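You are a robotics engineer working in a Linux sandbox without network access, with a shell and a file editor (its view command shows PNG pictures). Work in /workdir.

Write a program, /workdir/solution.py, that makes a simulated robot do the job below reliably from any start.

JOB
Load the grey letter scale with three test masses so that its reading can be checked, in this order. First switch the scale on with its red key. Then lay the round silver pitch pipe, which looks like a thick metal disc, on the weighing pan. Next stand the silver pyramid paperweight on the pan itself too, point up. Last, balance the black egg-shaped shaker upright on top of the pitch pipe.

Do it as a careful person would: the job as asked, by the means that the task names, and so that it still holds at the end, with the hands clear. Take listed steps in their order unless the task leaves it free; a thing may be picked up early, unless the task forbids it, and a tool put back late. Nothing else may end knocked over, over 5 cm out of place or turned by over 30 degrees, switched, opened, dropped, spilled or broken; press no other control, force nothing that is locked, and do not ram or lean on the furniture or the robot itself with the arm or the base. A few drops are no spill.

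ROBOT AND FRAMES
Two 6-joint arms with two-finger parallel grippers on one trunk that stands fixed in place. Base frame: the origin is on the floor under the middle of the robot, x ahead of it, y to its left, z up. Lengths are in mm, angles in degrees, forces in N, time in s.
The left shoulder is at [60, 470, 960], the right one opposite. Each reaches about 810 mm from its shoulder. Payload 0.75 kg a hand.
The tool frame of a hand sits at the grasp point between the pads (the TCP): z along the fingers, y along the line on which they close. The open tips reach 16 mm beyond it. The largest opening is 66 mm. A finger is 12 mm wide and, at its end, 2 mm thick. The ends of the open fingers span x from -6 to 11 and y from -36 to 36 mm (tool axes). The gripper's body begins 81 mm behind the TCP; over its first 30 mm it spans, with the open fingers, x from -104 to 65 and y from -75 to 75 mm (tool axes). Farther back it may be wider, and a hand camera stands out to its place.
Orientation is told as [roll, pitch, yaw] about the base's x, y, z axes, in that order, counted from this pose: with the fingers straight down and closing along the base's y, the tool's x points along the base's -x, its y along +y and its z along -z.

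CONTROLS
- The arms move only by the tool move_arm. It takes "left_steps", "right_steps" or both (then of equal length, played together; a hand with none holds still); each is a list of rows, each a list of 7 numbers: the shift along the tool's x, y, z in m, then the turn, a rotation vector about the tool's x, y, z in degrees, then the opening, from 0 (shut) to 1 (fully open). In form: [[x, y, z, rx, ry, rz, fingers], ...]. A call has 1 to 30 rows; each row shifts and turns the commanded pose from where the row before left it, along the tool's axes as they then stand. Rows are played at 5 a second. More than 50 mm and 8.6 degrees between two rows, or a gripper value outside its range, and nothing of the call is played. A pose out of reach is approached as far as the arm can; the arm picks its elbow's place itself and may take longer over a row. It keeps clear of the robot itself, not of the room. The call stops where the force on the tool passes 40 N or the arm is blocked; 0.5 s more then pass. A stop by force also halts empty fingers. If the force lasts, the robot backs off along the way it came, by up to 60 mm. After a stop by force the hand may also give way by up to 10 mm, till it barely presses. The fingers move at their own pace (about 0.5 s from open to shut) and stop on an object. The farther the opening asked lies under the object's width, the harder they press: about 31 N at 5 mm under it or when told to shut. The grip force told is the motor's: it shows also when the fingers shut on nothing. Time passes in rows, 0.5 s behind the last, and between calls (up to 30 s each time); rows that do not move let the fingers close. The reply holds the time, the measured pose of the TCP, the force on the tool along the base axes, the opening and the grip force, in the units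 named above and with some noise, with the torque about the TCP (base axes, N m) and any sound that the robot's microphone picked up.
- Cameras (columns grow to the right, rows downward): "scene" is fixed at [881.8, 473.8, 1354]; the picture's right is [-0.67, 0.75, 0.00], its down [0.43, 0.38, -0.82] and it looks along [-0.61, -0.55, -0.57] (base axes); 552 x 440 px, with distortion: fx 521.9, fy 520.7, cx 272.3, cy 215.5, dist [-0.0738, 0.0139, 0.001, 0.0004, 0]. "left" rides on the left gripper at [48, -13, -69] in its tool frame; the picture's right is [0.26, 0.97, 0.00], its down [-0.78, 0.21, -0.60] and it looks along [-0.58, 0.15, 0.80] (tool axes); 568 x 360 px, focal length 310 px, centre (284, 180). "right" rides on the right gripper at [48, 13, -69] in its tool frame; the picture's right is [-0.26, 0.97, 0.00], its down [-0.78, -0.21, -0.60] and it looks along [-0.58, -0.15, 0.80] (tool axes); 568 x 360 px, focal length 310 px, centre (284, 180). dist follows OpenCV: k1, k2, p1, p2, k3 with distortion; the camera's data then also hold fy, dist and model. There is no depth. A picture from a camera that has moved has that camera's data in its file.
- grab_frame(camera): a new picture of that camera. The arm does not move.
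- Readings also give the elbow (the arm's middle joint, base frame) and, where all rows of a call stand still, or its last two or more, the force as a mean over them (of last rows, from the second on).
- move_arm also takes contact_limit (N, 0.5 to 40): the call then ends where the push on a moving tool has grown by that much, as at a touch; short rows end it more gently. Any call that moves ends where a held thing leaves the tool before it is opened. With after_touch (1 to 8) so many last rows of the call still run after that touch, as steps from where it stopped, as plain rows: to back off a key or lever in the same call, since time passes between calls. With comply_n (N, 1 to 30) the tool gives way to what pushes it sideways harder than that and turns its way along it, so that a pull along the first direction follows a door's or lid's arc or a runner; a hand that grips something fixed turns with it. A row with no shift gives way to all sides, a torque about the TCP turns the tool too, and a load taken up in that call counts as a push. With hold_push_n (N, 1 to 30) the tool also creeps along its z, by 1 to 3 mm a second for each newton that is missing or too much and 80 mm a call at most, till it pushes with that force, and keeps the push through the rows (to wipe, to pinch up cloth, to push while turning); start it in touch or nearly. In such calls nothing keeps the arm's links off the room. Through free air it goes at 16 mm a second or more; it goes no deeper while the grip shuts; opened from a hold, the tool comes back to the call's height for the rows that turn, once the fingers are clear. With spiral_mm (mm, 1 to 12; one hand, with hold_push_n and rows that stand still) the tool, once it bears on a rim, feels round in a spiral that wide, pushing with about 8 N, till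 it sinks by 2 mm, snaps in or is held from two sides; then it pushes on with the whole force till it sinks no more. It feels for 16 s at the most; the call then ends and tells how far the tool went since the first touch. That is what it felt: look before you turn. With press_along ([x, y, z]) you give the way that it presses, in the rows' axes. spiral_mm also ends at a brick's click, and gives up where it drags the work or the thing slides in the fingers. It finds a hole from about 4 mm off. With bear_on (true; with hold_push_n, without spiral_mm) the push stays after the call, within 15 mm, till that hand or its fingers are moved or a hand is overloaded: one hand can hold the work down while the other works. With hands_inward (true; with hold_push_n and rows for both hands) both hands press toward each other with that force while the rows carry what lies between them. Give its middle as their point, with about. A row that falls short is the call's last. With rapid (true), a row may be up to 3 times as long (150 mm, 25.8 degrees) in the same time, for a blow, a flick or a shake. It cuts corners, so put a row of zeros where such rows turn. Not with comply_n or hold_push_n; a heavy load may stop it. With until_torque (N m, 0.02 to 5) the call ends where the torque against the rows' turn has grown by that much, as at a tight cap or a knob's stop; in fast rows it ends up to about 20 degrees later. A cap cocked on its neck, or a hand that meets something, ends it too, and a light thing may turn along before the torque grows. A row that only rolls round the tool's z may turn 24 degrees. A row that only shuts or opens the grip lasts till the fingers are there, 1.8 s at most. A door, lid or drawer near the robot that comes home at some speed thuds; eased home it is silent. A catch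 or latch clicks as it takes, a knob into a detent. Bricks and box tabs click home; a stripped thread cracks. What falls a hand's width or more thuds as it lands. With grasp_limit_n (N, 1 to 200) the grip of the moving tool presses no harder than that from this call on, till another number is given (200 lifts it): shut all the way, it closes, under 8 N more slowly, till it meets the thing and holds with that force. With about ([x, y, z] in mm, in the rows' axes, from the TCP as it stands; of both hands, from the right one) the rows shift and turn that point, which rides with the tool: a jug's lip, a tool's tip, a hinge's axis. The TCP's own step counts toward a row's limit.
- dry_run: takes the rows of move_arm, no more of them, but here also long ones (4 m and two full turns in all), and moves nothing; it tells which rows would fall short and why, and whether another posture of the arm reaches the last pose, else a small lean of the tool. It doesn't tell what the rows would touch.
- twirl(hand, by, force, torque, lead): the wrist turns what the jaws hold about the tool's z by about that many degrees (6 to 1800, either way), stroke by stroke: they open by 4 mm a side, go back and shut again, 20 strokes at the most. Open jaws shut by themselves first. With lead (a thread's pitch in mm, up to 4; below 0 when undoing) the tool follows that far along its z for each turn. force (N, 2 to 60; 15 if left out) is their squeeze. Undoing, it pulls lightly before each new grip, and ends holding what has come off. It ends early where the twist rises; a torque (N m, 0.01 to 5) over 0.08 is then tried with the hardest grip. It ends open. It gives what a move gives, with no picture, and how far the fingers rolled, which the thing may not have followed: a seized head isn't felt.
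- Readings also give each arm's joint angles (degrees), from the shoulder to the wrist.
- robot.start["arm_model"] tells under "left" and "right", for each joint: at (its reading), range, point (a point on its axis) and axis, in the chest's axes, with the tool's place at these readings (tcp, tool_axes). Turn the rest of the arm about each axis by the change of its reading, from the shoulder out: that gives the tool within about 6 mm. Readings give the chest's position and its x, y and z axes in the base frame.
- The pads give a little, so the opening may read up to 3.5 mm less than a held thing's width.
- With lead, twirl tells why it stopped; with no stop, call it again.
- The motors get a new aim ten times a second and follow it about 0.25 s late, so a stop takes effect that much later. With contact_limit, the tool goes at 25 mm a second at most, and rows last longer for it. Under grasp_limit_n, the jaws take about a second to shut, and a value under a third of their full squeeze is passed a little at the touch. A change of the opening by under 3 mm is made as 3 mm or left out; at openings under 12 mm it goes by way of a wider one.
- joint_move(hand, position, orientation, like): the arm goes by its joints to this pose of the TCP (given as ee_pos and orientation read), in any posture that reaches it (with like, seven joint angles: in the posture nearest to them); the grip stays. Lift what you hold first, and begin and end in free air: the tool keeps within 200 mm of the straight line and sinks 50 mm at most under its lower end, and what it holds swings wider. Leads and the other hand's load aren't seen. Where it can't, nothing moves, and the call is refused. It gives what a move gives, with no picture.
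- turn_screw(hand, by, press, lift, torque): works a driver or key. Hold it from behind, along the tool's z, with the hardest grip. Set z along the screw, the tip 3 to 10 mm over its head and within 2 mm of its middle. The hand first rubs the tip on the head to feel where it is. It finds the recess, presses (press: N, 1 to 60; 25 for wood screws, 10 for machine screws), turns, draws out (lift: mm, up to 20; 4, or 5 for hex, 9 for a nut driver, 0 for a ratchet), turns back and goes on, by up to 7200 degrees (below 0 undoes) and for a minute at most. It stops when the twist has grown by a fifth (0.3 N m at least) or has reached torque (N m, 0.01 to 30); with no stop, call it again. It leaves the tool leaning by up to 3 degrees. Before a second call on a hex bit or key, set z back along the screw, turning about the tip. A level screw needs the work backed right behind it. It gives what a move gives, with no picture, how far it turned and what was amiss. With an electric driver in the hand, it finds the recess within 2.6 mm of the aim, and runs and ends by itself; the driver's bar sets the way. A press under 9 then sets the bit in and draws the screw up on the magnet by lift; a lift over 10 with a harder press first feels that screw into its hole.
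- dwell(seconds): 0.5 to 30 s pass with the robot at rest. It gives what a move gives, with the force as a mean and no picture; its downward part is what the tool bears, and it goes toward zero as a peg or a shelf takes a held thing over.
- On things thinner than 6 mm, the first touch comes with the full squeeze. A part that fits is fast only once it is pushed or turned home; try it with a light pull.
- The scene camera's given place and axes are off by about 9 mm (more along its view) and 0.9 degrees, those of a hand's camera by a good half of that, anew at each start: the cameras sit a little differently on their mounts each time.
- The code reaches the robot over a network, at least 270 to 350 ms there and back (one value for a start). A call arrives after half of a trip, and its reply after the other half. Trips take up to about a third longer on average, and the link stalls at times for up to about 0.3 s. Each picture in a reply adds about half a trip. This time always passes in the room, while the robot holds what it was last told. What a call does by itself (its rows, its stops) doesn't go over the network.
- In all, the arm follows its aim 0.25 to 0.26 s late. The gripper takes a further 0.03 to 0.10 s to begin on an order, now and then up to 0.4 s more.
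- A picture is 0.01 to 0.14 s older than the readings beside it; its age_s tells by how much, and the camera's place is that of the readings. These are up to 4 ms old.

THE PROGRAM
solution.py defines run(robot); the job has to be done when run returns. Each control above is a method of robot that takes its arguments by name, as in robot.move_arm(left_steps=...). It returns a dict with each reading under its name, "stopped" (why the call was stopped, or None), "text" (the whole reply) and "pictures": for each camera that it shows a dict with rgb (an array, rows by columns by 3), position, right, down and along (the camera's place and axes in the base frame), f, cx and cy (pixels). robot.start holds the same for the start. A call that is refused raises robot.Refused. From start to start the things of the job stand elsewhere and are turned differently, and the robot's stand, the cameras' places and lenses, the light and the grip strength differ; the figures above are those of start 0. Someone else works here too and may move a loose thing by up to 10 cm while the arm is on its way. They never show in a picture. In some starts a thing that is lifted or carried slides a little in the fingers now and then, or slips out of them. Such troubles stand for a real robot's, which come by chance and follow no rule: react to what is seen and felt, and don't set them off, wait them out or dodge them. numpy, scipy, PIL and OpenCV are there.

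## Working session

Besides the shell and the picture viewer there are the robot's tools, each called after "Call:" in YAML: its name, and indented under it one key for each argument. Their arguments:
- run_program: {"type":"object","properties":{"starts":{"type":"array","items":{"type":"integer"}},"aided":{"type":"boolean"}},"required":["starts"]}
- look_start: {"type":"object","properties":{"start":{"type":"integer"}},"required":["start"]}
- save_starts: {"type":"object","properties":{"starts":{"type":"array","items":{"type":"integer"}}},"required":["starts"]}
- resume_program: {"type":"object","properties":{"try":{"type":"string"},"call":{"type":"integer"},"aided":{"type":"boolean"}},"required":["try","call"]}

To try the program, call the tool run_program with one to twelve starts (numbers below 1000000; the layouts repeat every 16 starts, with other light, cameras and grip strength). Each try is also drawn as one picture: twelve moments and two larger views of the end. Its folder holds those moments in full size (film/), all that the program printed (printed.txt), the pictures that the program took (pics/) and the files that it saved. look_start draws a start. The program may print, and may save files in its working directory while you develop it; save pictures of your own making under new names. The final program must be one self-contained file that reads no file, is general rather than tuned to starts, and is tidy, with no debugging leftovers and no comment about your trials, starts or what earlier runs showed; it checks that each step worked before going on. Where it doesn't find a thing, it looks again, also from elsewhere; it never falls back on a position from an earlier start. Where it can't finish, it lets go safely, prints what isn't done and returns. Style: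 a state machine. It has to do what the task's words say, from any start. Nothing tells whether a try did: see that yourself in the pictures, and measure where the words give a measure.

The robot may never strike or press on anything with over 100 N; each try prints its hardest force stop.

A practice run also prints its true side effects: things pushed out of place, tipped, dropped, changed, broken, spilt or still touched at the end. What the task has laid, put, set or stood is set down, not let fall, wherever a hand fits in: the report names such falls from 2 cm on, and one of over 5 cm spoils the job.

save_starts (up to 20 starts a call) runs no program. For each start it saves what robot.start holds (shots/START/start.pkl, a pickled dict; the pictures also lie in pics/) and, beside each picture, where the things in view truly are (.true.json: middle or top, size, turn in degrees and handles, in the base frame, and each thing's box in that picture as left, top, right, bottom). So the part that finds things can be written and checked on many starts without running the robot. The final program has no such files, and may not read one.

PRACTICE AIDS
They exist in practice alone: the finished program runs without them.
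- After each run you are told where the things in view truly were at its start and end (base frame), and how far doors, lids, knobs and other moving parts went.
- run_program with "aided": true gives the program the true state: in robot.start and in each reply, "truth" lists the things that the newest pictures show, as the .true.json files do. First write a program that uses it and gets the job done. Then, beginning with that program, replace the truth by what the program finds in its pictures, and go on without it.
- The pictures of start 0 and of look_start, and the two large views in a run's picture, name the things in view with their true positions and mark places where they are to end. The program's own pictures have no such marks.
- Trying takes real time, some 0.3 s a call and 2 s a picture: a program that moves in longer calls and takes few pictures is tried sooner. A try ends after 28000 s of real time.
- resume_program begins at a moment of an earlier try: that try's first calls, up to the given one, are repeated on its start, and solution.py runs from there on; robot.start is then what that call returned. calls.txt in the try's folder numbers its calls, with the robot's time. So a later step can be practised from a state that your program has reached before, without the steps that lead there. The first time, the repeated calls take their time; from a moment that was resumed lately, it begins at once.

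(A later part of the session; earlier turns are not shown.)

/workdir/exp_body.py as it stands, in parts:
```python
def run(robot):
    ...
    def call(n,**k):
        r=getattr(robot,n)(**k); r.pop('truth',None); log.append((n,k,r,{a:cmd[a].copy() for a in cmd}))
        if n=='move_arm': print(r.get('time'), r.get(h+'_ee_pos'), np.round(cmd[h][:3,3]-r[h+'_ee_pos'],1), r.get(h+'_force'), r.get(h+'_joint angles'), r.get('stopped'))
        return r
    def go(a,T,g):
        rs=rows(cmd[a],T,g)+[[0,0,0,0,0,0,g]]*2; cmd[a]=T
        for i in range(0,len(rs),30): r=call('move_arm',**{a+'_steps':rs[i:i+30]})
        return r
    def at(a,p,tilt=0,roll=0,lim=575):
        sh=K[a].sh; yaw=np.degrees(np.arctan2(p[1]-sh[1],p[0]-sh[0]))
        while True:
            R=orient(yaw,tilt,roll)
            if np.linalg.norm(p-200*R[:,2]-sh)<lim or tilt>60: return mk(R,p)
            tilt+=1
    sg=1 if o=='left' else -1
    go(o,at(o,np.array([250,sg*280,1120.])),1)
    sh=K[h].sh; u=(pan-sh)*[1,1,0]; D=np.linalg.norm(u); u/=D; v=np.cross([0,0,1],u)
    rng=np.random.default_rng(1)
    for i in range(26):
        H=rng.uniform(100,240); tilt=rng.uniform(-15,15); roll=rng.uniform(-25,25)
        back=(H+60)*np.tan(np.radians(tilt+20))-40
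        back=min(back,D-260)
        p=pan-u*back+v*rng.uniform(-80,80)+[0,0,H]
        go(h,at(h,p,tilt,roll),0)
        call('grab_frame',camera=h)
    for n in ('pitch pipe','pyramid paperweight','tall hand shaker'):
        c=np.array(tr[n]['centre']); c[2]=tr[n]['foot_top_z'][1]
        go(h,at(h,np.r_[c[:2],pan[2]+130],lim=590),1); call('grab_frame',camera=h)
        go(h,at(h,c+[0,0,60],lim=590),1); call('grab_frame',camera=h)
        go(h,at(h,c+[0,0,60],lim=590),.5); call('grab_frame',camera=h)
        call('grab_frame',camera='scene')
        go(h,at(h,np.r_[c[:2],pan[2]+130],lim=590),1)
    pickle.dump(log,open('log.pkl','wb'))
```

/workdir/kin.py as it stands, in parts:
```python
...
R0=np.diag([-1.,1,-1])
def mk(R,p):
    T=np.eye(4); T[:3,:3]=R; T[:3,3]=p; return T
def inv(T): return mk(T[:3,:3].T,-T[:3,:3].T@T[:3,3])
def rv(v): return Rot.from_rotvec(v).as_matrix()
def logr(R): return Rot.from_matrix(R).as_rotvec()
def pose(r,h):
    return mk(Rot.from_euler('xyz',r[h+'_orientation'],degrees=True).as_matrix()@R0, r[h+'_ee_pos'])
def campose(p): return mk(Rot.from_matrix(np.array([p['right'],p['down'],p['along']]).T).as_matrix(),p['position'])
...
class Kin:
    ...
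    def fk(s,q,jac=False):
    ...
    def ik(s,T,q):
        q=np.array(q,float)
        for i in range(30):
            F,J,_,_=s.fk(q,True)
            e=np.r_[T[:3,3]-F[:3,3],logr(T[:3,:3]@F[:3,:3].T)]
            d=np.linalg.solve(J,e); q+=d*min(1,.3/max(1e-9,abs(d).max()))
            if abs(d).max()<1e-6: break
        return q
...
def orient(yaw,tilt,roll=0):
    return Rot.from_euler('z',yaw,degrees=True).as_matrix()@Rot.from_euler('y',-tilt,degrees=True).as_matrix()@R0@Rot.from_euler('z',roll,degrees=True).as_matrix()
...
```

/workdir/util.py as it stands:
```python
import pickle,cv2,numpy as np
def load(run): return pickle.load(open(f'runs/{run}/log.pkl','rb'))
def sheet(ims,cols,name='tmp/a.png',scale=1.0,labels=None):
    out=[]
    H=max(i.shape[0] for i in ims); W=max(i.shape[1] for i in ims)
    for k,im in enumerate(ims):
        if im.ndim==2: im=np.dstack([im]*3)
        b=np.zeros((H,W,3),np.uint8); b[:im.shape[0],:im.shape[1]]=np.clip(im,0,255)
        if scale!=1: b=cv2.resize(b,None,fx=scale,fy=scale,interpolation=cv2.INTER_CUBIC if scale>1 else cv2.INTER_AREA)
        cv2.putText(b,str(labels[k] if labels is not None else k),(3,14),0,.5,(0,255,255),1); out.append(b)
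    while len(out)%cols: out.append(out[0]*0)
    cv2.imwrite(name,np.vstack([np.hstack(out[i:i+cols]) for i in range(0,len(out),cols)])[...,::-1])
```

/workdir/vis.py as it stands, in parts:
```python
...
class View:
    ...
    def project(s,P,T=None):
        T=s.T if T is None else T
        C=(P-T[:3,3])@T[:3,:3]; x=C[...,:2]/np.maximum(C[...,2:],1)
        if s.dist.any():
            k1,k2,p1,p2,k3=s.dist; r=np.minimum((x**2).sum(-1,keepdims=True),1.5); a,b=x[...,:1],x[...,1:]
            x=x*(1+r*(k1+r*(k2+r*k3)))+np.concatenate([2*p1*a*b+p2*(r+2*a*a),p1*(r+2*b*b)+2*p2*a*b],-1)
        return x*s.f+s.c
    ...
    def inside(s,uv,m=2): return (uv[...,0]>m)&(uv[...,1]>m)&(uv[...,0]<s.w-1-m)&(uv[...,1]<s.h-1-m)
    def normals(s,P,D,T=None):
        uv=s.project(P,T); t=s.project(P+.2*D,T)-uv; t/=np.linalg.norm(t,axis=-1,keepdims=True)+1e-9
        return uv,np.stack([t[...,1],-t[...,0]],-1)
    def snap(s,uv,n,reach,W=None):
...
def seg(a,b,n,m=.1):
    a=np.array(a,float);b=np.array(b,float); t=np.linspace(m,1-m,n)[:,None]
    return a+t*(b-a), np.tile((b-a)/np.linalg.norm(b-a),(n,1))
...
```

```bash
cd /workdir && python3 - <<'E'
from util import *; from kin import *
from scipy.optimize import least_squares
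np.set_printoptions(linewidth=200,suppress=True,precision=2)
for run,h in (('003_start0','left'),('003_start4','right')):
    L=load(run); K=Kin(L[0][2],h); print(run)
    S=pose(L[0][2],h); q0=K.q(L[0][2])
    D=[]
    for n,k,r,c in L:
        if n!='move_arm' or h+'_steps' not in k: continue
        q=K.q(r); T,J,A,P=K.fk(q,True)
        tau=np.cross(A[:3],P[4]-P[:3])@np.array(r[h+'_mean force'])/1000
        lev=np.cross(A[:3],P[4]+50*T[:3,2]-P[:3])[:,2]/1000
        D.append((q,c[h],tau,lev))
    def f(x,ret=False):
        C=mk(rv(np.radians(x[3:]))@R0,S[:3,3]+x[:3])@inv(mk(R0,S[:3,3]))
        E=np.array([np.degrees(K.ik(C@c,q)-q) for q,c,_,_ in D]); tau=np.array([d[2] for d in D]); lev=np.array([d[3] for d in D])
        o=[]
        for j in range(3):
            A=np.c_[tau[:,j],lev[:,j]]; p=np.linalg.lstsq(A,E[:,j],rcond=None)[0]; o.append(E[:,j]-A@p)
            if ret: print(j,p,o[-1].std())
        if ret: print(np.degrees(K.ik(C@mk(R0,S[:3,3]),q0)-q0)); print(np.c_[E,tau][22:])
        return np.r_[np.concatenate(o),E[:,3:].ravel()*.5]
    x=least_squares(f,np.zeros(6),diff_step=1e-3,x_scale=1,max_nfev=8).x; print(x); f(x,True)
E
```

```text
003_start0
[-0.37  1.74  9.45 -0.6  -0.94 -0.38]
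0 [-0.14  0.  ] 0.11747665496338935
1 [-0.36  2.34] 0.37095938655805
2 [-0.25  3.09] 0.6640704627397336
[ 0.04 -1.01 -0.51 -0.32 -0.04 -0.33]
[[ 0.07  0.01 -1.89  0.05  0.94  0.01  0.08 -1.97  0.74]
 [-0.08 -0.47 -1.27  0.07 -0.07 -0.17  0.19 -2.64  0.97]
 [-0.07 -0.49 -1.84 -0.12  0.75 -0.2   0.29 -0.58  0.41]
 [-0.01 -3.27 -0.75  0.31 -0.02 -0.73 -0.19  4.56  2.33]
 [ 0.08 -0.79 -0.35 -0.16 -0.07 -0.09  0.13 -1.96  1.06]
 [-0.    0.08 -1.86 -0.26  0.27 -0.11 -0.1  -2.75  0.2 ]
 [ 0.02 -0.35 -1.06 -0.26 -0.   -0.08 -0.03 -2.34  0.95]
 [ 0.09 -2.64 -1.63 -0.24  0.55 -0.08  0.17  4.6   1.58]
 [ 0.06 -0.07 -2.15  0.14  0.31  0.1  -0.23 -2.78  0.53]
 [ 0.08 -1.26  0.1  -0.21 -0.75  0.16  0.21 -2.62  0.67]
 [ 0.13 -1.15 -0.27 -0.13 -0.09  0.16  0.29 -2.14 -1.24]
 [ 0.14 -3.23 -0.76 -0.12 -0.02  0.16 -0.05  3.85  2.24]
 [-0.09 -2.72 -0.56 -0.07  0.18 -0.27  0.1   4.44 -0.51]
 [ 0.01 -1.68 -0.81 -0.07  0.07 -0.17  0.34  1.63 -1.6 ]
 [-0.02 -1.69 -1.21  0.03  0.39 -0.21  0.2   1.99 -1.65]
 [ 0.11 -2.51 -1.79 -0.16  0.79 -0.07  0.21  4.41  2.02]]
003_start4
[ 1.77  0.29  4.77  0.07 -0.65  0.14]
0 [-0.63  0.  ] 0.15602191693021514
1 [-0.43  2.16] 0.36039944697474313
2 [-0.23  2.51] 0.541012345426273
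[ 0.   -0.38 -0.6   0.   -0.18 -0.03]
[[-0.05 -1.97 -1.01 -0.15  0.14 -0.1   0.29  3.11 -1.7 ]
 [ 0.06 -0.3  -1.44 -0.17  0.5  -0.41 -0.27 -1.71  2.19]
 [-0.02 -2.3  -0.08 -0.3  -0.34  0.01 -0.27  2.74 -1.8 ]
 [-0.36 -1.91 -1.28 -0.    0.36 -0.11  0.25  2.77  2.59]
 [ 0.34 -0.39 -1.12 -0.32  0.02  0.01 -0.14 -1.85  1.95]
 [ 0.27 -0.22 -0.18 -0.47 -0.3   0.19 -0.19 -2.14 -1.98]
 [ 0.18 -0.25 -0.45 -0.36  0.09  0.15 -0.27 -2.17 -2.13]
 [ 0.07 -2.46 -0.6  -0.33 -0.34 -0.06 -0.39  3.51  2.53]
 [-0.18 -0.21 -1.67 -0.1   0.23  0.05 -0.11 -1.61  1.23]
 [-0.11 -1.01  0.04  0.01 -0.48  0.13  0.26 -2.35 -0.96]
 [-0.11 -0.87 -0.92  0.01  0.34  0.14  0.2  -1.26 -1.52]
 [-0.11 -3.    0.74  0.01 -1.    0.14  0.08  1.86  1.88]
 [ 0.1  -1.64 -1.38 -0.14 -0.41  0.05 -0.03  1.32  1.49]
 [ 0.13 -0.27 -1.09 -0.14  0.03  0.09 -0.19 -2.54 -0.74]
 [ 0.13 -0.78 -0.61 -0.14 -0.44  0.08  0.1  -1.93  1.07]
 [ 0.13 -3.04 -1.07 -0.14 -0.03  0.08 -0.08  4.49  1.31]]
```

```bash
cd /workdir && python3 - <<'E'
s=open('exp_body.py').read()
s=s.replace("        if n=='move_arm': print(","        if n=='move_arm' and r['stopped']: print(")
i=s.index("    for i in range(26)"); j=s.index("    pickle.dump")
s=s[:i]+'''    M=inv(pose(robot.start,h))@campose(robot.start['pictures'][h])
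    c=np.array(tr['letter scale']['centre'])
    def look(c,d,tilt,roll,px):
        ray=M[:3,:3]@[px[0]/310,px[1]/310,1]; ray/=np.linalg.norm(ray)
        while True:
            p=c
            for k in range(4):
                R=orient(np.degrees(np.arctan2(p[1]-sh[1],p[0]-sh[0])),tilt,roll); p=c-R@(M[:3,3]+d*ray)
            w=p-200*R[:,2]-sh
            if np.linalg.norm(w)<585 or tilt>50: break
            tilt+=1
        if tilt>50 or np.hypot(*w[:2])<200 or p[2]<pan[2]+95 or p[0]<260: return None
        return mk(R,p)
    n=0
    for i in range(200):
        T=look(c,rng.uniform(200,380),rng.uniform(-25,20),rng.uniform(-30,30),(rng.uniform(-40,40)+(25 if h=='left' else -25),rng.uniform(-90,-30)))
        if T is None: continue
        go(h,T,1); call('grab_frame',camera=h); n+=1
        if n==22: break
    go(h,at(h,np.array([250,-sg*400,1120.])),1); call('grab_frame',camera='scene')
'''+s[j:]
open('exp_body2.py','w').write(s)
E
cat kin.py exp_body2.py > solution.py
```

```text
(no output)
```

Call:
run_program:
  starts: [1,6,15]
  aided: true

```text
start 1: the program ran to its end; ended at 59 s after 47 calls; force stops 0; side effects: none; picture: runs/005_start1/film.png
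truly, at the start (base frame, mm): letter scale power key middle [391.0, 128.0, 824.0], slid to -0.0 (shut 0.0, open 3.0); pitch pipe middle [375.0, -19.0, 808.0], turned 35.0 degrees; letter scale weighing pan top [482.0, 86.0, 833.0], turned -135.0 degrees; pyramid paperweight middle [666.0, 148.0, 836.0], turned -142.0 degrees; tall hand shaker middle [432.0, 300.0, 834.0], turned -85.0 degrees; letter scale tare key middle [371.0, 108.0, 824.0], slid to -0.0 (shut 0.0, open 3.0); letter scale pan middle [482.0, 86.0, 831.0], slid to -0.0 (shut -1.0, open 6.0); letter scale middle [465.0, 103.0, 811.0], turned -135.0 degrees; internet router pairing key middle [611.0, -57.0, 834.0], slid to -0.0 (shut 0.0, open 3.0); letter scale cord middle [586.0, -166.0, 816.0]; internet router power switch middle [635.0, -81.0, 837.0], turned to 24.0 degrees (shut 0.0, open 24.0); internet router right aerial middle [676.0, -144.0, 882.0], turned to 0.0 degrees (shut 0.0, open 80.0); letter scale plug middle [666.0, -268.0, 930.0], turned -135.0 degrees; internet router middle [691.0, -38.0, 816.0], turned -135.0 degrees; paper shredder start key middle [185.0, -253.0, 682.0], slid to -0.0 (shut 0.0, open 3.0); paper shredder feed lid middle [336.0, -320.0, 686.0], turned to -0.0 degrees (shut 0.0, open 95.0)
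truly, at the end (base frame, mm): letter scale power key middle [391.0, 128.0, 824.0], slid to -0.0 (shut 0.0, open 3.0); pitch pipe middle [375.0, -19.0, 808.0], turned 35.0 degrees; letter scale weighing pan top [482.0, 86.0, 833.0], turned -135.0 degrees; pyramid paperweight middle [666.0, 148.0, 836.0], turned -142.0 degrees; tall hand shaker middle [432.0, 300.0, 834.0], turned -85.0 degrees; work room light switch middle [532.0, -417.0, 1160.0], turned to 24.0 degrees (shut 0.0, open 24.0); paper shredder plug middle [425.0, -508.0, 860.0], turned -135.0 degrees; letter scale tare key middle [371.0, 108.0, 824.0], slid to -0.0 (shut 0.0, open 3.0); paper shredder start key middle [185.0, -253.0, 682.0], slid to -0.0 (shut 0.0, open 3.0); paper shredder feed lid middle [336.0, -320.0, 686.0], turned to -0.0 degrees (shut 0.0, open 95.0)
truly, parts that move: letter scale power key slides from 0 (shut) to 3 (open) mm: -0 at the start, -0 to -0 on the way, -0 at the end; letter scale tare key slides from 0 (shut) to 3 (open) mm: -0 at the start, -0 to -0 on the way, -0 at the end; letter scale pan slides from -1 (shut) to 6 (open) mm: -0 at the start, -0 to -0 on the way, -0 at the end; internet router pairing key slides from 0 (shut) to 3 (open) mm: -0 at the start, -0 to -0 on the way, -0 at the end; internet router power switch turns from 0 (shut) to 24 (open) degrees: 24 at the start, 24 to 24 on the way, 24 at the end; internet router right aerial turns from 0 (shut) to 80 (open) degrees: 0 at the start, 0 to 0 on the way, 0 at the end; paper shredder start key slides from 0 (shut) to 3 (open) mm: -0 at the start, -0 to -0 on the way, -0 at the end; paper shredder feed lid turns from 0 (shut) to 95 (open) degrees: -0 at the start, -0 to -0 on the way, -0 at the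 end

start 6: the program ran to its end; ended at 61 s after 47 calls; force stops 0; side effects: none; picture: runs/005_start6/film.png
truly, at the start (base frame, mm): letter scale power key middle [470.0, 47.0, 824.0], slid to -0.0 (shut 0.0, open 3.0); pitch pipe middle [318.0, 20.0, 808.0], turned -138.0 degrees; letter scale weighing pan top [560.0, 1.0, 833.0], turned -137.0 degrees; pyramid paperweight middle [655.0, 94.0, 836.0], turned -133.0 degrees; tall hand shaker middle [492.0, 180.0, 834.0], turned -106.0 degrees; letter scale tare key middle [450.0, 28.0, 824.0], slid to -0.0 (shut 0.0, open 3.0); letter scale pan middle [560.0, 1.0, 831.0], slid to -0.0 (shut -1.0, open 6.0); letter scale middle [543.0, 19.0, 811.0], turned -137.0 degrees
truly, at the end (base frame, mm): letter scale power key middle [470.0, 47.0, 824.0], slid to -0.0 (shut 0.0, open 3.0); pitch pipe middle [318.0, 20.0, 808.0], turned -138.0 degrees; letter scale weighing pan top [560.0, 1.0, 833.0], turned -137.0 degrees; pyramid paperweight middle [655.0, 94.0, 836.0], turned -133.0 degrees; tall hand shaker middle [492.0, 180.0, 834.0], turned -106.0 degrees; work room light switch middle [594.0, -503.0, 1161.0], turned to 24.0 degrees (shut 0.0, open 24.0); paper shredder start key middle [252.0, -328.0, 682.0], slid to -0.0 (shut 0.0, open 3.0); paper shredder power switch middle [201.0, -376.0, 685.0], turned to -0.0 degrees (shut 0.0, open 24.0)
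truly, parts that move: letter scale power key slides from 0 (shut) to 3 (open) mm: -0 at the start, -0 to -0 on the way, -0 at the end; letter scale tare key slides from 0 (shut) to 3 (open) mm: -0 at the start, -0 to -0 on the way, -0 at the end; letter scale pan slides from -1 (shut) to 6 (open) mm: -0 at the start, -0 to -0 on the way, -0 at the end; work room light switch turns from 0 (shut) to 24 (open) degrees: 24 at the start, 24 to 24 on the way, 24 at the end; paper shredder start key slides from 0 (shut) to 3 (open) mm: -0 at the start, -0 to -0 on the way, -0 at the end; paper shredder power switch turns from 0 (shut) to 24 (open) degrees: -0 at the start, -0 to -0 on the way, -0 at the end; internet router pairing key slides from 0 (shut) to 3 (open) mm: -0 at the start, -0 to -0 on the way, -0 at the end; internet router power switch turns from 0 (shut) to 24 (open) degrees: 24 at the start, 24 to 24 on the way, 24 at the end

start 15: the program ran to its end; ended at 62 s after 47 calls; force stops 0; side effects: none; picture: runs/005_start15/film.png
truly, at the start (base frame, mm): letter scale power key middle [394.0, -167.0, 823.0], slid to -0.0 (shut 0.0, open 3.0); pitch pipe middle [266.0, -197.0, 807.0], turned 99.0 degrees; letter scale weighing pan top [433.0, -260.0, 832.0], turned -178.0 degrees; pyramid paperweight middle [578.0, -290.0, 835.0], turned -13.0 degrees; tall hand shaker middle [467.0, -78.0, 833.0], turned 14.0 degrees; letter scale tare key middle [366.0, -168.0, 823.0], slid to -0.0 (shut 0.0, open 3.0); letter scale plug middle [330.0, -645.0, 929.0], turned -178.0 degrees; internet router right aerial middle [421.0, -560.0, 881.0], turned to 0.0 degrees (shut 0.0, open 80.0); letter scale middle [432.0, -235.0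, 810.0], turned -178.0 degrees; internet router pairing key middle [432.0, -452.0, 833.0], slid to -0.0 (shut 0.0, open 3.0); internet router power switch middle [433.0, -486.0, 836.0], turned to 24.0 degrees (shut 0.0, open 24.0); letter scale pan middle [433.0, -260.0, 830.0], slid to -0.0 (shut -1.0, open 6.0); work room light switch middle [131.0, -665.0, 1159.0], turned to 24.0 degrees (shut 0.0, open 24.0); letter scale cord middle [340.0, -515.0, 815.0]; internet router middle [503.0, -492.0, 815.0], turned -178.0 degrees; internet router left aerial middle [591.0, -553.0, 881.0], turned to 0.0 degrees (shut 0.0, open 80.0)
truly, at the end (base frame, mm): letter scale power key middle [394.0, -167.0, 823.0], slid to -0.0 (shut 0.0, open 3.0); pitch pipe middle [266.0, -197.0, 807.0], turned 99.0 degrees; letter scale weighing pan top [433.0, -260.0, 832.0], turned -178.0 degrees; pyramid paperweight middle [578.0, -290.0, 835.0], turned -13.0 degrees; tall hand shaker middle [467.0, -78.0, 833.0], turned 14.0 degrees; work room light switch middle [131.0, -665.0, 1159.0], turned to 24.0 degrees (shut 0.0, open 24.0); letter scale plug middle [330.0, -645.0, 929.0], turned -178.0 degrees; internet router right aerial middle [421.0, -560.0, 881.0], turned to 0.0 degrees (shut 0.0, open 80.0); letter scale cord middle [340.0, -515.0, 815.0]; internet router pairing key middle [432.0, -452.0, 833.0], slid to -0.0 (shut 0.0, open 3.0); internet router power switch middle [433.0, -486.0, 836.0], turned to 24.0 degrees (shut 0.0, open 24.0); letter scale pan middle [433.0, -260.0, 830.0], slid to -0.0 (shut -1.0, open 6.0); letter scale tare key middle [366.0, -168.0, 823.0], slid to -0.0 (shut 0.0, open 3.0); letter scale middle [432.0, -235.0, 810.0], turned -178.0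 degrees; internet router middle [503.0, -492.0, 815.0], turned -178.0 degrees; internet router left aerial middle [591.0, -553.0, 881.0], turned to 0.0 degrees (shut 0.0, open 80.0)
truly, parts that move: letter scale power key slides from 0 (shut) to 3 (open) mm: -0 at the start, -0 to -0 on the way, -0 at the end; letter scale tare key slides from 0 (shut) to 3 (open) mm: -0 at the start, -0 to -0 on the way, -0 at the end; internet router right aerial turns from 0 (shut) to 80 (open) degrees: 0 at the start, 0 to 0 on the way, 0 at the end; internet router pairing key slides from 0 (shut) to 3 (open) mm: -0 at the start, -0 to -0 on the way, -0 at the end; internet router power switch turns from 0 (shut) to 24 (open) degrees: 24 at the start, 24 to 24 on the way, 24 at the end; letter scale pan slides from -1 (shut) to 6 (open) mm: -0 at the start, -0 to -0 on the way, -0 at the end; work room light switch turns from 0 (shut) to 24 (open) degrees: 24 at the start, 24 to 24 on the way, 24 at the end; internet router left aerial turns from 0 (shut) to 80 (open) degrees: 0 at the start, 0 to 0 on the way, 0 at the end
```

```bash
cd /workdir && cat >> vis.py <<'E'
def finger_corners(gap,s):
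    y=gap/2-.17
    return np.array([(17.0,s*(y+18.9),-23.6),(9,s*(y+2.24),15.5),(9,s*y,15.5),(-.73,s*y,15.5),(-14.7,s*(y+3.85),-23.6)])
def finger_edges(gap):
    P=[];D=[]
    for s in (-1,1):
        c=finger_corners(gap,s)
        for i,n in ((0,16),(2,6),(3,16)):
            p,d=seg(c[i],c[i+1],n,.2 if n==6 else .06); P.append(p); D.append(-s*d)
    return np.vstack(P),np.vstack(D)
def nudge(T,x): return mk(rv(np.radians(x[3:6]))@T[:3,:3],T[:3,3]+x[:3])
def gn(f,x,n=3,c=1.,nprior=0):
    x=np.array(x,float)
    for _ in range(n):
        r=f(x); J=np.array([(f(x+e)-r)/1e-3 for e in np.eye(len(x))*1e-3]).T
        w=1/(1+(r/c)**2)
        if nprior: w[-nprior:]=1
        x-=np.linalg.solve(J.T@(J*w[:,None])+1e-9*np.eye(len(x)),J.T@(r*w))
    return x
def fit_mount(vs,M):
    grid=np.stack(np.meshgrid(*[np.arange(-16,16.1,1.)]*3),-1).reshape(-1,3)
    P,D=finger_edges(66); v=vs[0]; uv,n=v.normals(P,D,M)
    lg=np.log(cv2.GaussianBlur(np.mean([v.img.mean(2) for v in vs],0),(0,0),1.2)+10)
    U=v.project(P[None]-grid[:,None],M)
    x=np.r_[grid[np.clip(v.at(U+2.5*n,lg)-v.at(U-2.5*n,lg),-.2,.5).mean(1).argmax()],0,0,0]
    for reach in (5,3,2):
        uv,n=v.normals(P,D,nudge(M,x)); o=[w.snap(uv,n,reach,np.ones((len(uv),3))/3**.5) for w in vs]
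        x=gn(lambda x:np.r_[np.concatenate([((v.project(P,nudge(M,x))-q)*n).sum(1)*np.clip(st/15,0,1)/.3/len(vs)**.5 for q,st in o]),x[:3]/5,x[3:]/.35],x,3,reach/2,6)
    return nudge(M,x),x
def finger_mask(v,M,gap):
    m=np.zeros((v.h,v.w),np.uint8)
    for s in (-1,1):
        c=v.project(finger_corners(gap,s),M); c[0]+=6*(c[0]-c[1]); c[4]+=6*(c[4]-c[3])
        cv2.fillConvexPoly(m,cv2.convexHull(c.round().astype(np.int32)),1)
    return cv2.dilate(m,np.ones((9,9))).astype(np.float32)
E
cat > fitscale.py <<'E'
from vis import *; from util import *
import sys
np.set_printoptions(linewidth=200,suppress=True,precision=2)
def rect(x0,x1,y0,y1,z,n):
    c=[(x0,y0,z),(x1,y0,z),(x1,y1,z),(x0,y1,z)]
    o=[seg(c[i],c[(i+1)%4],n[i%2],.2 if n[i%2]<6 else .06) for i in range(4)]
    return np.vstack([a for a,b in o]),np.vstack([b for a,b in o])
def model(g):
    parts=[(rect(-83,83,-66,66,0,(20,16)),(0,0,0)),(rect(*g[0:5],(14,5)),np.ones(3)/3**.5),(rect(*g[5:10],(5,4)),(.85,-.37,-.37))]
    return np.vstack([p[0][0] for p in parts]),np.vstack([p[0][1] for p in parts]),np.vstack([np.tile(p[1],(len(p[0][0]),1)) for p in parts])
g=np.array([-66,12,-105,-85,-10.5,24,46,-104,-86,-7.])
data=[]
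for run,h in (('005_start1','left'),('005_start6','left'),('005_start15','right')):
    L=load(run); S=L[0][2]; tr={t['name']:t for t in S['truth']}; pan=tr['letter scale weighing pan']
    Ts=mk(rv([0,0,np.radians(pan['yaw'])]),pan['top']); M0=inv(pose(S,h))@campose(S['pictures'][h])
    vs=[];rs=[]
    for n,k,r,c in L:
        if n=='move_arm': last=r
        if n=='grab_frame' and h in r['pictures']: vs.append(View(r['pictures'][h])); rs.append(last)
    M,x=fit_mount(vs[:6],M0); print(run,x)
    for v,r in zip(vs,rs):
        v.T=pose(r,h)@M; v.mask=finger_mask(v,M,66); v.M=M; v.r=r; v.run=run; v.hand=h; v.Ts=Ts; v.C=inv(Ts)@v.T; data.append(v)
X=np.zeros((len(data),6))
P,D,W=model(g)
for i,v in enumerate(data):
    lg=np.log(cv2.GaussianBlur(v.img,(0,0),2)+10); best=-9
    sh=np.stack(np.meshgrid(*[np.arange(-50,51,3.)]*2),-1).reshape(-1,2)
    for a in range(-6,7,2):
        T=v.C@mk(rv([0,0,np.radians(a)]),[0,0,0]); uv,n=v.normals(P,D,T); U=uv+sh[:,None]
        d=v.at(U+4*n,lg)-v.at(U-4*n,lg); m=np.where(W.any(1),(d*W).sum(-1),np.linalg.norm(d,axis=-1))
        sc=(np.clip(m,-.3,.6)*(1-v.at(U,v.mask))*v.inside(U)).mean(1)
        if sc.max()>best: best=sc.max(); U0=U[sc.argmax()]
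    X[i]=gn(lambda x:np.r_[(v.project(P,nudge(v.C,x))-U0).ravel()/20,x[:3]/3],X[i],4,100)
for reach in (8,5,3,2,2):
    P,D,W=model(g); obs=[]
    for i,v in enumerate(data):
        uv,n=v.normals(P,D,nudge(v.C,X[i])); q,st=v.snap(uv,n,reach,W); obs.append((q,n,np.clip(st/10,0,1)*v.inside(uv)*(v.at(q,v.mask)<.1)))
    def res(i,x,g):
        v=data[i]; q,n,w=obs[i]
        return np.r_[((v.project(model(g)[0],nudge(v.C,x))-q)*n).sum(1)*w/.3,x[:3]/20,x[3:]/6]
    G=len(g)
    for k in range(2):
        H=np.zeros((G+6*len(data),)*2); b=np.zeros(len(H)); rms=[]
        for i in range(len(data)):
            z=np.r_[g,X[i]]; r=res(i,X[i],g); J=np.array([(res(i,(z+e)[G:],(z+e)[:G])-r)/1e-3 for e in np.eye(G+6)*1e-3]).T
            w=1/(1+(r/reach)**2); w[-6:]=1; ix=np.r_[0:G,G+6*i:G+6+6*i]
            H[np.ix_(ix,ix)]+=J.T@(J*w[:,None]); b[ix]+=J.T@(r*w); rms.append(np.mean(abs(r[:-6]))*.3)
        d=-np.linalg.solve(H,b); g=g+d[:G]; X+=d[G:].reshape(-1,6)
    print(np.round(g,2),np.round(np.percentile(rms,[50,90,100]),2))
out=[]
for i,v in enumerate(data):
    v.Cf=nudge(v.C,X[i]); out.append((v.run,v.hand,{k:x for k,x in v.r.items() if k!='pictures'},v.Ts@v.Cf@inv(v.M),rms[i],v.M))
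pickle.dump(out,open('tmp/poses.pkl','wb'))
ims=[]
for i in (2,5,30,46,50,55):
    v=data[i]; gx,gy=np.meshgrid(np.arange(-100,100,.4),np.arange(80,-130,-.4))
    ims.append(v.at(v.project(np.dstack([gx,gy,np.where(gy<-75,-9,0)]),v.Cf),v.rgb))
sheet(ims,3)
E
time python3 fitscale.py
```

```text
005_start1 [ 0.13 -1.19  5.22  0.05  0.47 -0.28]
005_start6 [ 7.34  0.7  -2.61 -0.2   0.22  0.32]
005_start15 [-2.52 -2.81  0.74  0.3   0.15  0.17]
[ -68.48   10.1  -103.58  -81.72   -9.14   24.41   44.15 -101.97  -84.03   -6.34] [0.17 0.25 0.44]
[ -68.51   10.05 -103.59  -81.72   -9.18   24.38   44.12 -101.96  -84.02   -6.35] [0.15 0.21 0.33]
[ -68.51   10.06 -103.57  -81.71   -9.2    24.39   44.13 -101.94  -84.02   -6.32] [0.15 0.19 0.22]
[ -68.52   10.06 -103.57  -81.71   -9.2    24.38   44.13 -101.92  -84.03   -6.3 ] [0.14 0.19 0.23]
[ -68.52   10.06 -103.58  -81.7    -9.21   24.4    44.13 -101.91  -84.03   -6.28] [0.14 0.19 0.23]
real	0m8.320s
user	0m8.621s
sys	0m0.759s
```

View /workdir/tmp/a.png

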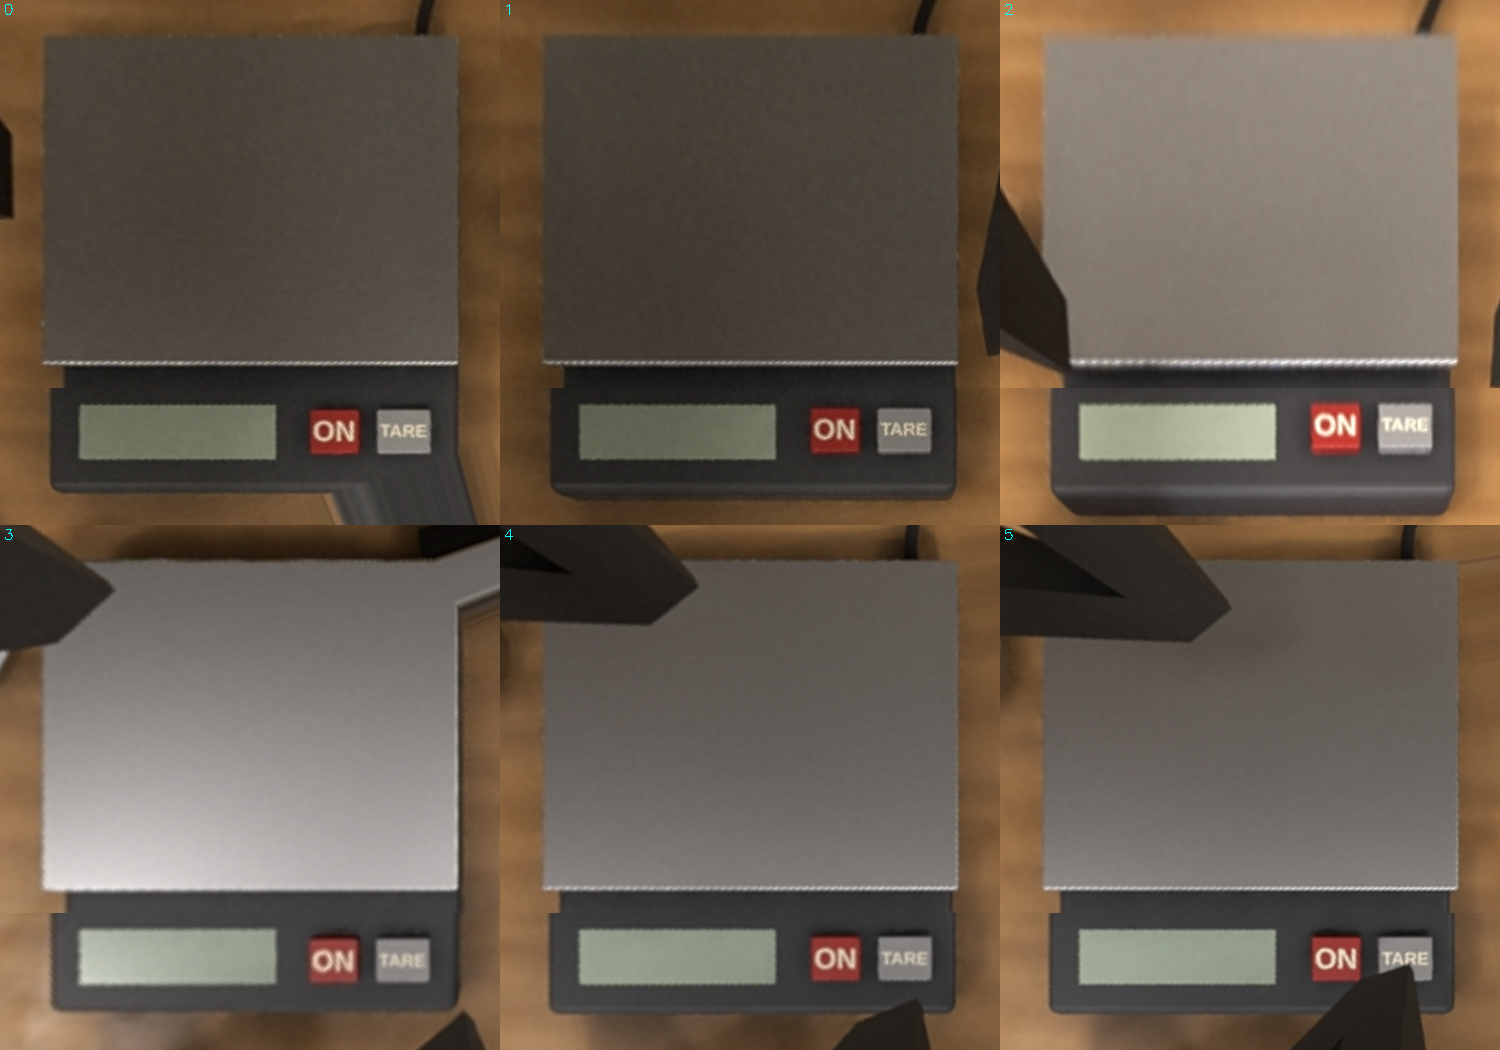

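```bash
cd /workdir && sed -i 's/^    return np.vstack(\[p\[0\]\[0\] for p in parts\]),np.vstack(\[p\[0\]\[1\] for p in parts\]),\(.*\)$/    W=\1; W[:20]=3**-.5\n    return np.vstack([p[0][0] for p in parts]),np.vstack([p[0][1] for p in parts]),W/' fitscale.py && python3 fitscale.py | tail -1 && cat > anaerr.py <<'E'
from vis import *; from util import *
np.set_printoptions(linewidth=200,suppress=True,precision=2)
O=pickle.load(open('tmp/poses.pkl','rb'))
for run in sorted({o[0] for o in O}):
    oo=[o for o in O if o[0]==run]; h=oo[0][1]; K=Kin(load(run)[0][2],h); print(run)
    D=[];qp=None
    for i,(_,_,r,Tt,rms,M) in enumerate(oo):
        T=pose(r,h); q=K.q(r); E=inv(T)@Tt
        if i<12: print(' '.join('%6.1f'%x for x in np.degrees(q)),'|',' '.join('%5.1f'%x for x in Tt[:3,3]-T[:3,3]),'|',' '.join('%5.1f'%x for x in E[:3,3]),'|',' '.join('%5.1f'%x for x in np.degrees(logr(E[:3,:3]))))
E
python3 anaerr.py
```

```text
[ -68.52   10.06 -103.58  -81.71   -9.21   24.4    44.14 -101.91  -84.03   -6.27] [0.14 0.19 0.22]
005_start1
  51.0    9.1   92.5   -0.2   60.6   21.5 |   7.4  -0.3  -7.2 |  -4.3   4.3   8.4 |  -2.8   0.4   3.6
  46.6   14.1   86.0    0.2   68.2    5.7 |   6.5  -0.7  -6.3 |  -4.0   3.8   7.1 |  -2.9   1.1   3.4
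  50.6   29.3   50.1    0.0  102.1    9.8 |   7.0  -0.3  -7.5 |  -5.6   4.3   7.4 |  -3.2   0.9   1.6
  44.6   38.9   41.8    0.2  105.8    5.8 |   4.9  -0.9  -6.1 |  -5.0   2.3   5.6 |  -3.3   1.1   1.3
  52.4   36.9   43.5   -0.0  111.5    1.2 |   7.3   0.1  -6.1 |  -5.6   5.7   5.0 |  -2.8   1.4   1.2
  48.0   18.5   73.7    0.0   90.7   12.8 |   7.5  -0.0  -6.4 |  -6.4   4.2   6.1 |  -3.3   0.5   2.2
  47.7   39.0   41.1   -0.0  109.4   -7.3 |   5.0  -0.5  -6.3 |  -4.2   3.9   5.6 |  -2.9   1.7   1.3
  46.8   31.2   42.9    0.1  109.4   -1.7 |   5.8  -1.6  -7.9 |  -5.5   3.3   7.6 |  -2.9   1.5   1.3
  44.5    2.1  103.7    0.1   62.6   -6.0 |   7.5  -2.0  -5.6 |  -5.1   4.3   6.8 |  -2.5   1.8   3.5
  41.9   21.9   71.1    0.1   89.4  -15.1 |   5.6  -1.3  -5.4 |  -4.3   4.1   5.1 |  -2.6   2.1   2.3
  50.7   16.3   77.1    0.2   78.6   18.2 |   7.8   0.5  -7.4 |  -5.3   5.0   7.9 |  -3.2   0.3   2.8
  46.7   41.5   44.9    0.1  104.6   -8.5 |   4.9   0.1  -4.9 |  -3.6   4.2   4.2 |  -2.9   1.9   1.4
005_start15
  29.8  -16.7  124.6   -0.5   54.3  -20.8 |   2.7   2.0  -5.3 |  -1.6  -0.1   6.0 |  -1.7   0.0   1.3
  35.3   -6.7  113.0   -0.2   61.9   -5.8 |   2.4   1.0  -4.5 |  -1.5  -0.7   4.9 |  -1.7   0.6   1.1
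  33.7    0.3   91.6   -0.2   89.6   -9.9 |   1.0   2.4  -6.5 |  -2.5   1.0   6.4 |  -2.3   0.4   0.0
  38.6   33.2   54.4   -0.3  112.0   -6.2 |   1.4  -3.6  -4.1 |   0.1  -3.7   4.3 |  -2.6   0.3  -1.0
  34.3   11.6   79.7   -0.0  103.0   -0.9 |   1.0   0.5  -5.8 |  -2.5  -0.2   5.3 |  -2.4   0.6  -0.5
  39.3   -4.6  103.5   -0.1   83.3  -13.8 |   2.4   2.7  -5.4 |  -3.8  -0.3   5.3 |  -2.2   0.4   0.2
  36.9   30.0   58.0   -0.2  112.5    7.4 |   0.7  -3.1  -4.5 |  -0.7  -2.8   4.7 |  -2.4   0.8  -0.9
  39.2   30.4   42.0   -0.3  122.6    1.9 |   1.7  -5.5  -5.9 |   0.4  -5.4   6.3 |  -2.4   0.5  -1.3
  41.9  -15.1  121.6    0.2   61.7    4.4 |   4.3   1.5  -4.0 |  -3.4  -1.5   4.8 |  -1.7   1.1   1.0
  43.4    7.1   94.0   -0.2   81.2   15.1 |   3.3  -1.6  -4.7 |  -2.4  -2.9   4.6 |  -2.0   1.4   0.3
  32.1  -11.1  111.0   -0.4   71.2  -18.0 |   2.5   2.6  -5.1 |  -2.8   0.0   5.5 |  -2.2   0.3   0.7
  36.5   36.3   56.6   -0.2  112.6    8.6 |   0.8  -3.0  -3.3 |  -0.8  -2.8   3.5 |  -2.4   0.9  -0.9
005_start6
  50.5   34.1   55.1   -0.1   74.2   21.8 |   3.9  -4.3  -2.9 |  -4.5  -1.5   4.4 |   0.4  -0.3  -2.1
  46.7   39.6   45.2   -0.1   82.6    5.8 |   3.2  -4.6  -2.8 |  -4.7  -1.3   3.9 |   0.5  -0.2  -2.0
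  50.0   37.6   43.9   -0.2   90.2    9.9 |   4.1  -5.0  -3.3 |  -5.8  -1.1   4.2 |   0.4  -0.1  -2.0
  45.3   39.6   44.0   -0.1   86.6    5.8 |   3.3  -5.0  -2.9 |  -5.2  -1.7   3.8 |   0.5  -0.1  -2.0
  51.0   39.4   42.0    0.1   96.3    0.8 |   4.7  -4.8  -2.7 |  -6.6   0.6   3.0 |   0.6  -0.1  -2.0
  48.0   38.9   42.5   -0.2   96.7   13.1 |   4.1  -5.5  -3.1 |  -6.4  -2.2   3.3 |   0.4  -0.1  -2.0
  48.0   40.2   42.5   -0.2   91.0   -7.0 |   3.5  -5.1  -2.8 |  -5.8  -0.1   3.5 |   0.5  -0.2  -2.0
  47.2   33.8   43.0   -0.2   94.4   -1.8 |   4.5  -6.5  -3.3 |  -7.3  -0.9   4.4 |   0.4   0.1  -2.0
  45.1   24.1   74.0   -0.2   70.6   -5.5 |   4.4  -6.5  -2.1 |  -7.3  -0.8   3.5 |   0.5  -0.2  -2.0
  42.7   40.3   43.0   -0.1   92.5  -15.1 |   3.0  -5.9  -3.6 |  -6.3  -0.6   4.0 |   0.4  -0.3  -1.9
  49.8   39.9   41.4    0.1   88.4   18.1 |   3.7  -4.5  -3.3 |  -4.9  -1.7   4.3 |   0.4  -0.2  -2.0
  46.7   43.6   43.3   -0.1   86.3   -8.7 |   2.5  -5.1  -2.4 |  -5.3  -0.9   3.0 |   0.3  -0.3  -2.0
```

```bash
cd /workdir && cat > anaerr.py <<'E'
from vis import *; from util import *
from scipy.optimize import least_squares
np.set_printoptions(linewidth=200,suppress=True,precision=2)
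O=pickle.load(open('tmp/poses.pkl','rb'))
for run in sorted({o[0] for o in O}):
    oo=[o for o in O if o[0]==run]; h=oo[0][1]; S=load(run)[0][2]; K=Kin(S,h); print(run)
    pan=np.array([t for t in S['truth'] if t['name']=='letter scale weighing pan'][0]['top'])
    Q=[K.q(o[2]) for o in oo]; TT=[o[3] for o in oo]
    for name,sig in (('joints',[3]*6+[1e-3]*3+[1e-3]*3),('joints+tool',[3]*6+[20]*3+[1e-3]*3),('wrist+tool',[1e-3]*3+[3]*3+[20]*3+[1e-3]*3),('all',[3]*6+[20]*3+[10]*3)):
        def f(x):
            o=[]
            for q,Tt in zip(Q,TT):
                F=K.fk(q+np.radians(x[:6]))@mk(np.eye(3),x[6:9]); F[:3,3]+=x[9:12]
                pl=inv(Tt)@np.r_[pan,1]
                o.append(np.r_[((F@pl)[:3]-pan)/.5,(np.degrees(logr(F[:3,:3]@Tt[:3,:3].T))-[0,0,x[12]])/.2])
            return np.r_[np.ravel(o),x/np.r_[sig,.3]]
        s=least_squares(f,np.zeros(13)); print('  %-12s'%name,s.x,s.fun[:-13].reshape(-1,6).std(0)*[.5,.5,.5,.2,.2,.2], round(s.cost))
E
python3 anaerr.py
```

```text
005_start1
  joints       [ 0.65  1.7  -1.5  -3.11  0.91 -2.13 -0.    0.   -0.    0.   -0.    0.   -0.51] [0.49 1.12 1.74 0.08 0.11 0.06] 232
  joints+tool  [ 0.92  0.67 -0.41 -3.02  1.03 -1.41 -5.78  2.14  2.78  0.   -0.   -0.   -0.09] [0.44 0.71 1.42 0.07 0.1  0.05] 130
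  wrist+tool   [ 0.    0.    0.   -2.71  1.17 -1.41 -8.92 -5.01  5.73  0.   -0.   -0.    0.81] [1.64 0.67 1.35 0.07 0.1  0.04] 284
  all          [ 0.76  0.05  0.4  -3.01  0.92 -1.49 -2.9   2.36  6.6   2.89 -5.89  2.59 -0.01] [0.41 0.71 0.81 0.07 0.09 0.05] 65
005_start15
  joints       [-1.33  0.98 -0.43  2.23  0.35 -1.24 -0.   -0.    0.    0.    0.   -0.   -0.09] [1.14 1.47 1.48 0.15 0.13 0.05] 271
  joints+tool  [-1.21 -0.36  0.1   2.2   0.97 -1.39 -5.45 -1.24  6.63  0.    0.   -0.    0.2 ] [0.68 0.67 0.98 0.14 0.14 0.05] 95
  wrist+tool   [-0.   -0.   -0.    1.96  0.85 -1.46 -3.17 -8.66  4.84  0.   -0.    0.    1.48] [1.22 0.95 1.08 0.13 0.15 0.06] 206
  all          [-1.34 -0.46  0.39  2.23  0.82 -1.35 -4.15 -0.59  7.45  1.88  1.62  1.38  0.02] [0.67 0.6  0.87 0.14 0.13 0.05] 80
005_start6
  joints       [-0.1   1.43 -1.97  0.42  0.25  1.49 -0.    0.   -0.    0.   -0.    0.   -0.38] [0.7  0.74 0.81 0.07 0.11 0.07] 84
  joints+tool  [ 0.03  0.55 -0.47  0.37 -0.27  2.07 -3.68  0.05  0.71 -0.    0.   -0.    0.07] [0.51 0.42 0.61 0.06 0.13 0.07] 43
  wrist+tool   [ 0.    0.    0.    0.4  -0.26  2.06 -4.7   0.01  3.71  0.   -0.   -0.    0.08] [0.64 0.51 0.54 0.06 0.13 0.07] 51
  all          [ 0.1   0.51 -1.01  0.36  0.29  2.09 -3.74 -0.92 -3.35  1.76  0.66 -7.22  0.02] [0.5  0.39 0.59 0.06 0.13 0.07] 41
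```

```bash
cd /workdir && python3 - <<'E'
s=open('exp_body2.py').read()
i=s.index("    M=inv(pose"); j=s.index("    pickle.dump")
s=s[:i]+'''    k=K[h]
    for rad,tilt in ((300,0),(450,0),(560,0),(660,28)):
        T0=at(h,sh*[1,1,0]+u*rad+[0,0,pan[2]+125],tilt,lim=597)
        cmd[h]=T0
        r=call('joint_move',hand=h,position=T0[:3,3].tolist(),orientation=Rot.from_matrix(T0[:3,:3]@R0).as_euler('xyz',degrees=True).tolist())
        q0=k.ik(T0,k.q(r))
        for j in range(6):
            st=[.4,1,1,.4,.5,.5][j]
            if j in (3,5) and rad!=450: continue
            for a in (-1,-2,-3,-2,-1,0,1,2,1,0):
                q=q0.copy(); q[j]+=np.radians(a*st); go(h,k.fk(q),1)
        call('dwell',seconds=5)
        for i in range(8):
            go(h,k.fk(q0+np.radians(rng.uniform(-1,1,6)*[5,3,4,3,5,5]-[0,2,0,0,0,0])),1)
'''+s[j:]
open('exp_body3.py','w').write(s)
E
cat kin.py exp_body3.py > solution.py
```

```text
(no output)
```

Call:
run_program:
  starts: [6]
  aided: true

```text
start 6: the program ran to its end; ended at 361 s after 221 calls; force stops 0; side effects: none; picture: runs/006_start6/film.png
truly, at the start (base frame, mm): letter scale power key middle [470.0, 47.0, 824.0], slid to -0.0 (shut 0.0, open 3.0); pitch pipe middle [318.0, 20.0, 808.0], turned -138.0 degrees; letter scale weighing pan top [560.0, 1.0, 833.0], turned -137.0 degrees; pyramid paperweight middle [655.0, 94.0, 836.0], turned -133.0 degrees; tall hand shaker middle [492.0, 180.0, 834.0], turned -106.0 degrees; letter scale tare key middle [450.0, 28.0, 824.0], slid to -0.0 (shut 0.0, open 3.0); letter scale pan middle [560.0, 1.0, 831.0], slid to -0.0 (shut -1.0, open 6.0); letter scale middle [543.0, 19.0, 811.0], turned -137.0 degrees
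truly, at the end (base frame, mm): letter scale power key middle [470.0, 47.0, 824.0], slid to -0.0 (shut 0.0, open 3.0); pitch pipe middle [318.0, 20.0, 808.0], turned -138.0 degrees; letter scale weighing pan top [560.0, 1.0, 833.0], turned -137.0 degrees; pyramid paperweight middle [655.0, 94.0, 836.0], turned -133.0 degrees; tall hand shaker middle [492.0, 180.0, 834.0], turned -106.0 degrees; letter scale tare key middle [450.0, 28.0, 824.0], slid to -0.0 (shut 0.0, open 3.0); letter scale pan middle [560.0, 1.0, 831.0], slid to -0.0 (shut -1.0, open 6.0); letter scale middle [543.0, 19.0, 811.0], turned -137.0 degrees; internet router pairing key middle [684.0, -146.0, 834.0], slid to -0.0 (shut 0.0, open 3.0); internet router power switch middle [707.0, -170.0, 837.0], turned to 24.0 degrees (shut 0.0, open 24.0); letter scale cord middle [656.0, -253.0, 817.0]; internet router middle [765.0, -129.0, 816.0], turned -137.0 degrees; internet router right aerial middle [747.0, -235.0, 882.0], turned to 0.0 degrees (shut 0.0, open 80.0); certificate middle [713.0, 219.0, 801.0], its own corners [[696.0, 346.0, 801.0], [587.0, 246.0, 801.0], [729.0, 92.0, 801.0], [838.0, 192.0, 801.0]], 100% lying open; counter right top drawer middle [644.0, 124.0, 621.0], slid to 0.0 (shut 0.0, open 360.0); internet router left aerial middle [871.0, -118.0, 882.0], turned to 0.0 degrees (shut 0.0, open 80.0)
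truly, parts that move: letter scale power key slides from 0 (shut) to 3 (open) mm: -0 at the start, -0 to -0 on the way, -0 at the end; letter scale tare key slides from 0 (shut) to 3 (open) mm: -0 at the start, -0 to -0 on the way, -0 at the end; letter scale pan slides from -1 (shut) to 6 (open) mm: -0 at the start, -0 to -0 on the way, -0 at the end; work room light switch turns from 0 (shut) to 24 (open) degrees: 24 at the start, 24 to 24 on the way, 24 at the end; paper shredder start key slides from 0 (shut) to 3 (open) mm: -0 at the start, -0 to -0 on the way, -0 at the end; paper shredder power switch turns from 0 (shut) to 24 (open) degrees: -0 at the start, -0 to -0 on the way, -0 at the end; counter right top drawer slides from 0 (shut) to 360 (open) mm: 0 at the start, 0 to 0 on the way, 0 at the end; internet router pairing key slides from 0 (shut) to 3 (open) mm: -0 at the start, -0 to -0 on the way, -0 at the end
```

```bash
cd /workdir && python3 -c "import matplotlib" ; cat >> util.py <<'E'
def plot(series,name='tmp/a.png',W=1600,H=170):
    ims=[]; cols=[(0,0,0),(0,0,255),(255,0,0),(0,160,0)]
    for title,ys in series:
        im=np.full((H,W,3),255,np.uint8); lo=min(np.min(y) for y in ys); hi=max(np.max(y) for y in ys)+1e-9
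        Y=lambda v:(H-8-(np.asarray(v)-lo)/(hi-lo)*(H-16))
        cv2.line(im,(0,int(Y(0))),(W,int(Y(0))),(200,200,200))
        for y,c in zip(ys,cols):
            pts=np.c_[np.linspace(60,W-5,len(y)),Y(y)].astype(np.int32); cv2.polylines(im,[pts],False,c,1,cv2.LINE_AA)
            for p in pts: cv2.circle(im,tuple(map(int,p)),2,c,-1)
        for t,yy in (('%.2f'%hi,14),(title,H//2),('%.2f'%lo,H-4)): cv2.putText(im,t,(2,yy),0,.45,(0,0,0))
        im[-1]=0; ims.append(im)
    cv2.imwrite(name,np.vstack(ims))
E
python3 - <<'E'
from util import *; from kin import *
np.set_printoptions(linewidth=200,suppress=True,precision=2)
L=load('006_start6'); h='left'; K=Kin(L[0][2],h); D=[]
for n,k,r,c in L[2:]:
    if n=='grab_frame': continue
    q=K.q(r); T,J,A,P=K.fk(q,True); qc=K.ik(c[h],q)
    tau=np.cross(A[:3],P[4]-P[:3])@np.array(r.get(h+'_mean force',r[h+'_force']))/1000
    if n=='joint_move': q0=qc; print(r['text'][:100].replace('\n',' '),np.degrees(qc),np.degrees(qc-q))
    D.append(np.r_[np.degrees(qc-q0),np.degrees(qc-q),tau])
D=np.array(D)
plot([(str(j),[np.clip(D[:,j]/3,-1,1),D[:,6+j]]+([-D[:,12+j]/[1,4,4][j]] if j<3 else [])) for j in range(6)],H=200)
E
```

```text
time: 4.5 left_ee_pos: [277.9, 264.1, 950.3] left_orientation: [0.1, 1.6, -43.1] left_force: [8.3, - [ 43.17  -7.46 118.44   0.    69.06  -0.03] [-0.27 -1.54  0.08  0.1  -0.13 -0.37]
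time: 85.9 left_ee_pos: [384.1, 163.1, 952.6] left_orientation: [0.1, 0.7, -43.1] left_force: [-13.3 [43.17 19.7  82.73  0.   77.61 -0.04] [-0.31 -0.01 -1.05  0.1   0.36 -0.4 ]
time: 197.5 left_ee_pos: [465.7, 87.1, 949.6] left_orientation: [0.2, 0.8, -43.4] left_force: [-23.1 [43.17 48.09 33.93  0.   98.03 -0.04] [-0.25  0.19 -1.97  0.2   0.98  0.01]
time: 280.0 left_ee_pos: [538.6, 17.7, 952.0] left_orientation: [0.2, -27.1, -43.7] left_force: [3.5 [43.17 49.77 35.24 -0.   67.04 -0.04] [-0.23 -0.42 -0.08  0.07 -0.4   0.24]Traceback (most recent call last):
  File "<string>", line 1, in <module>
    import matplotlib
ModuleNotFoundError: No module named 'matplotlib'
```

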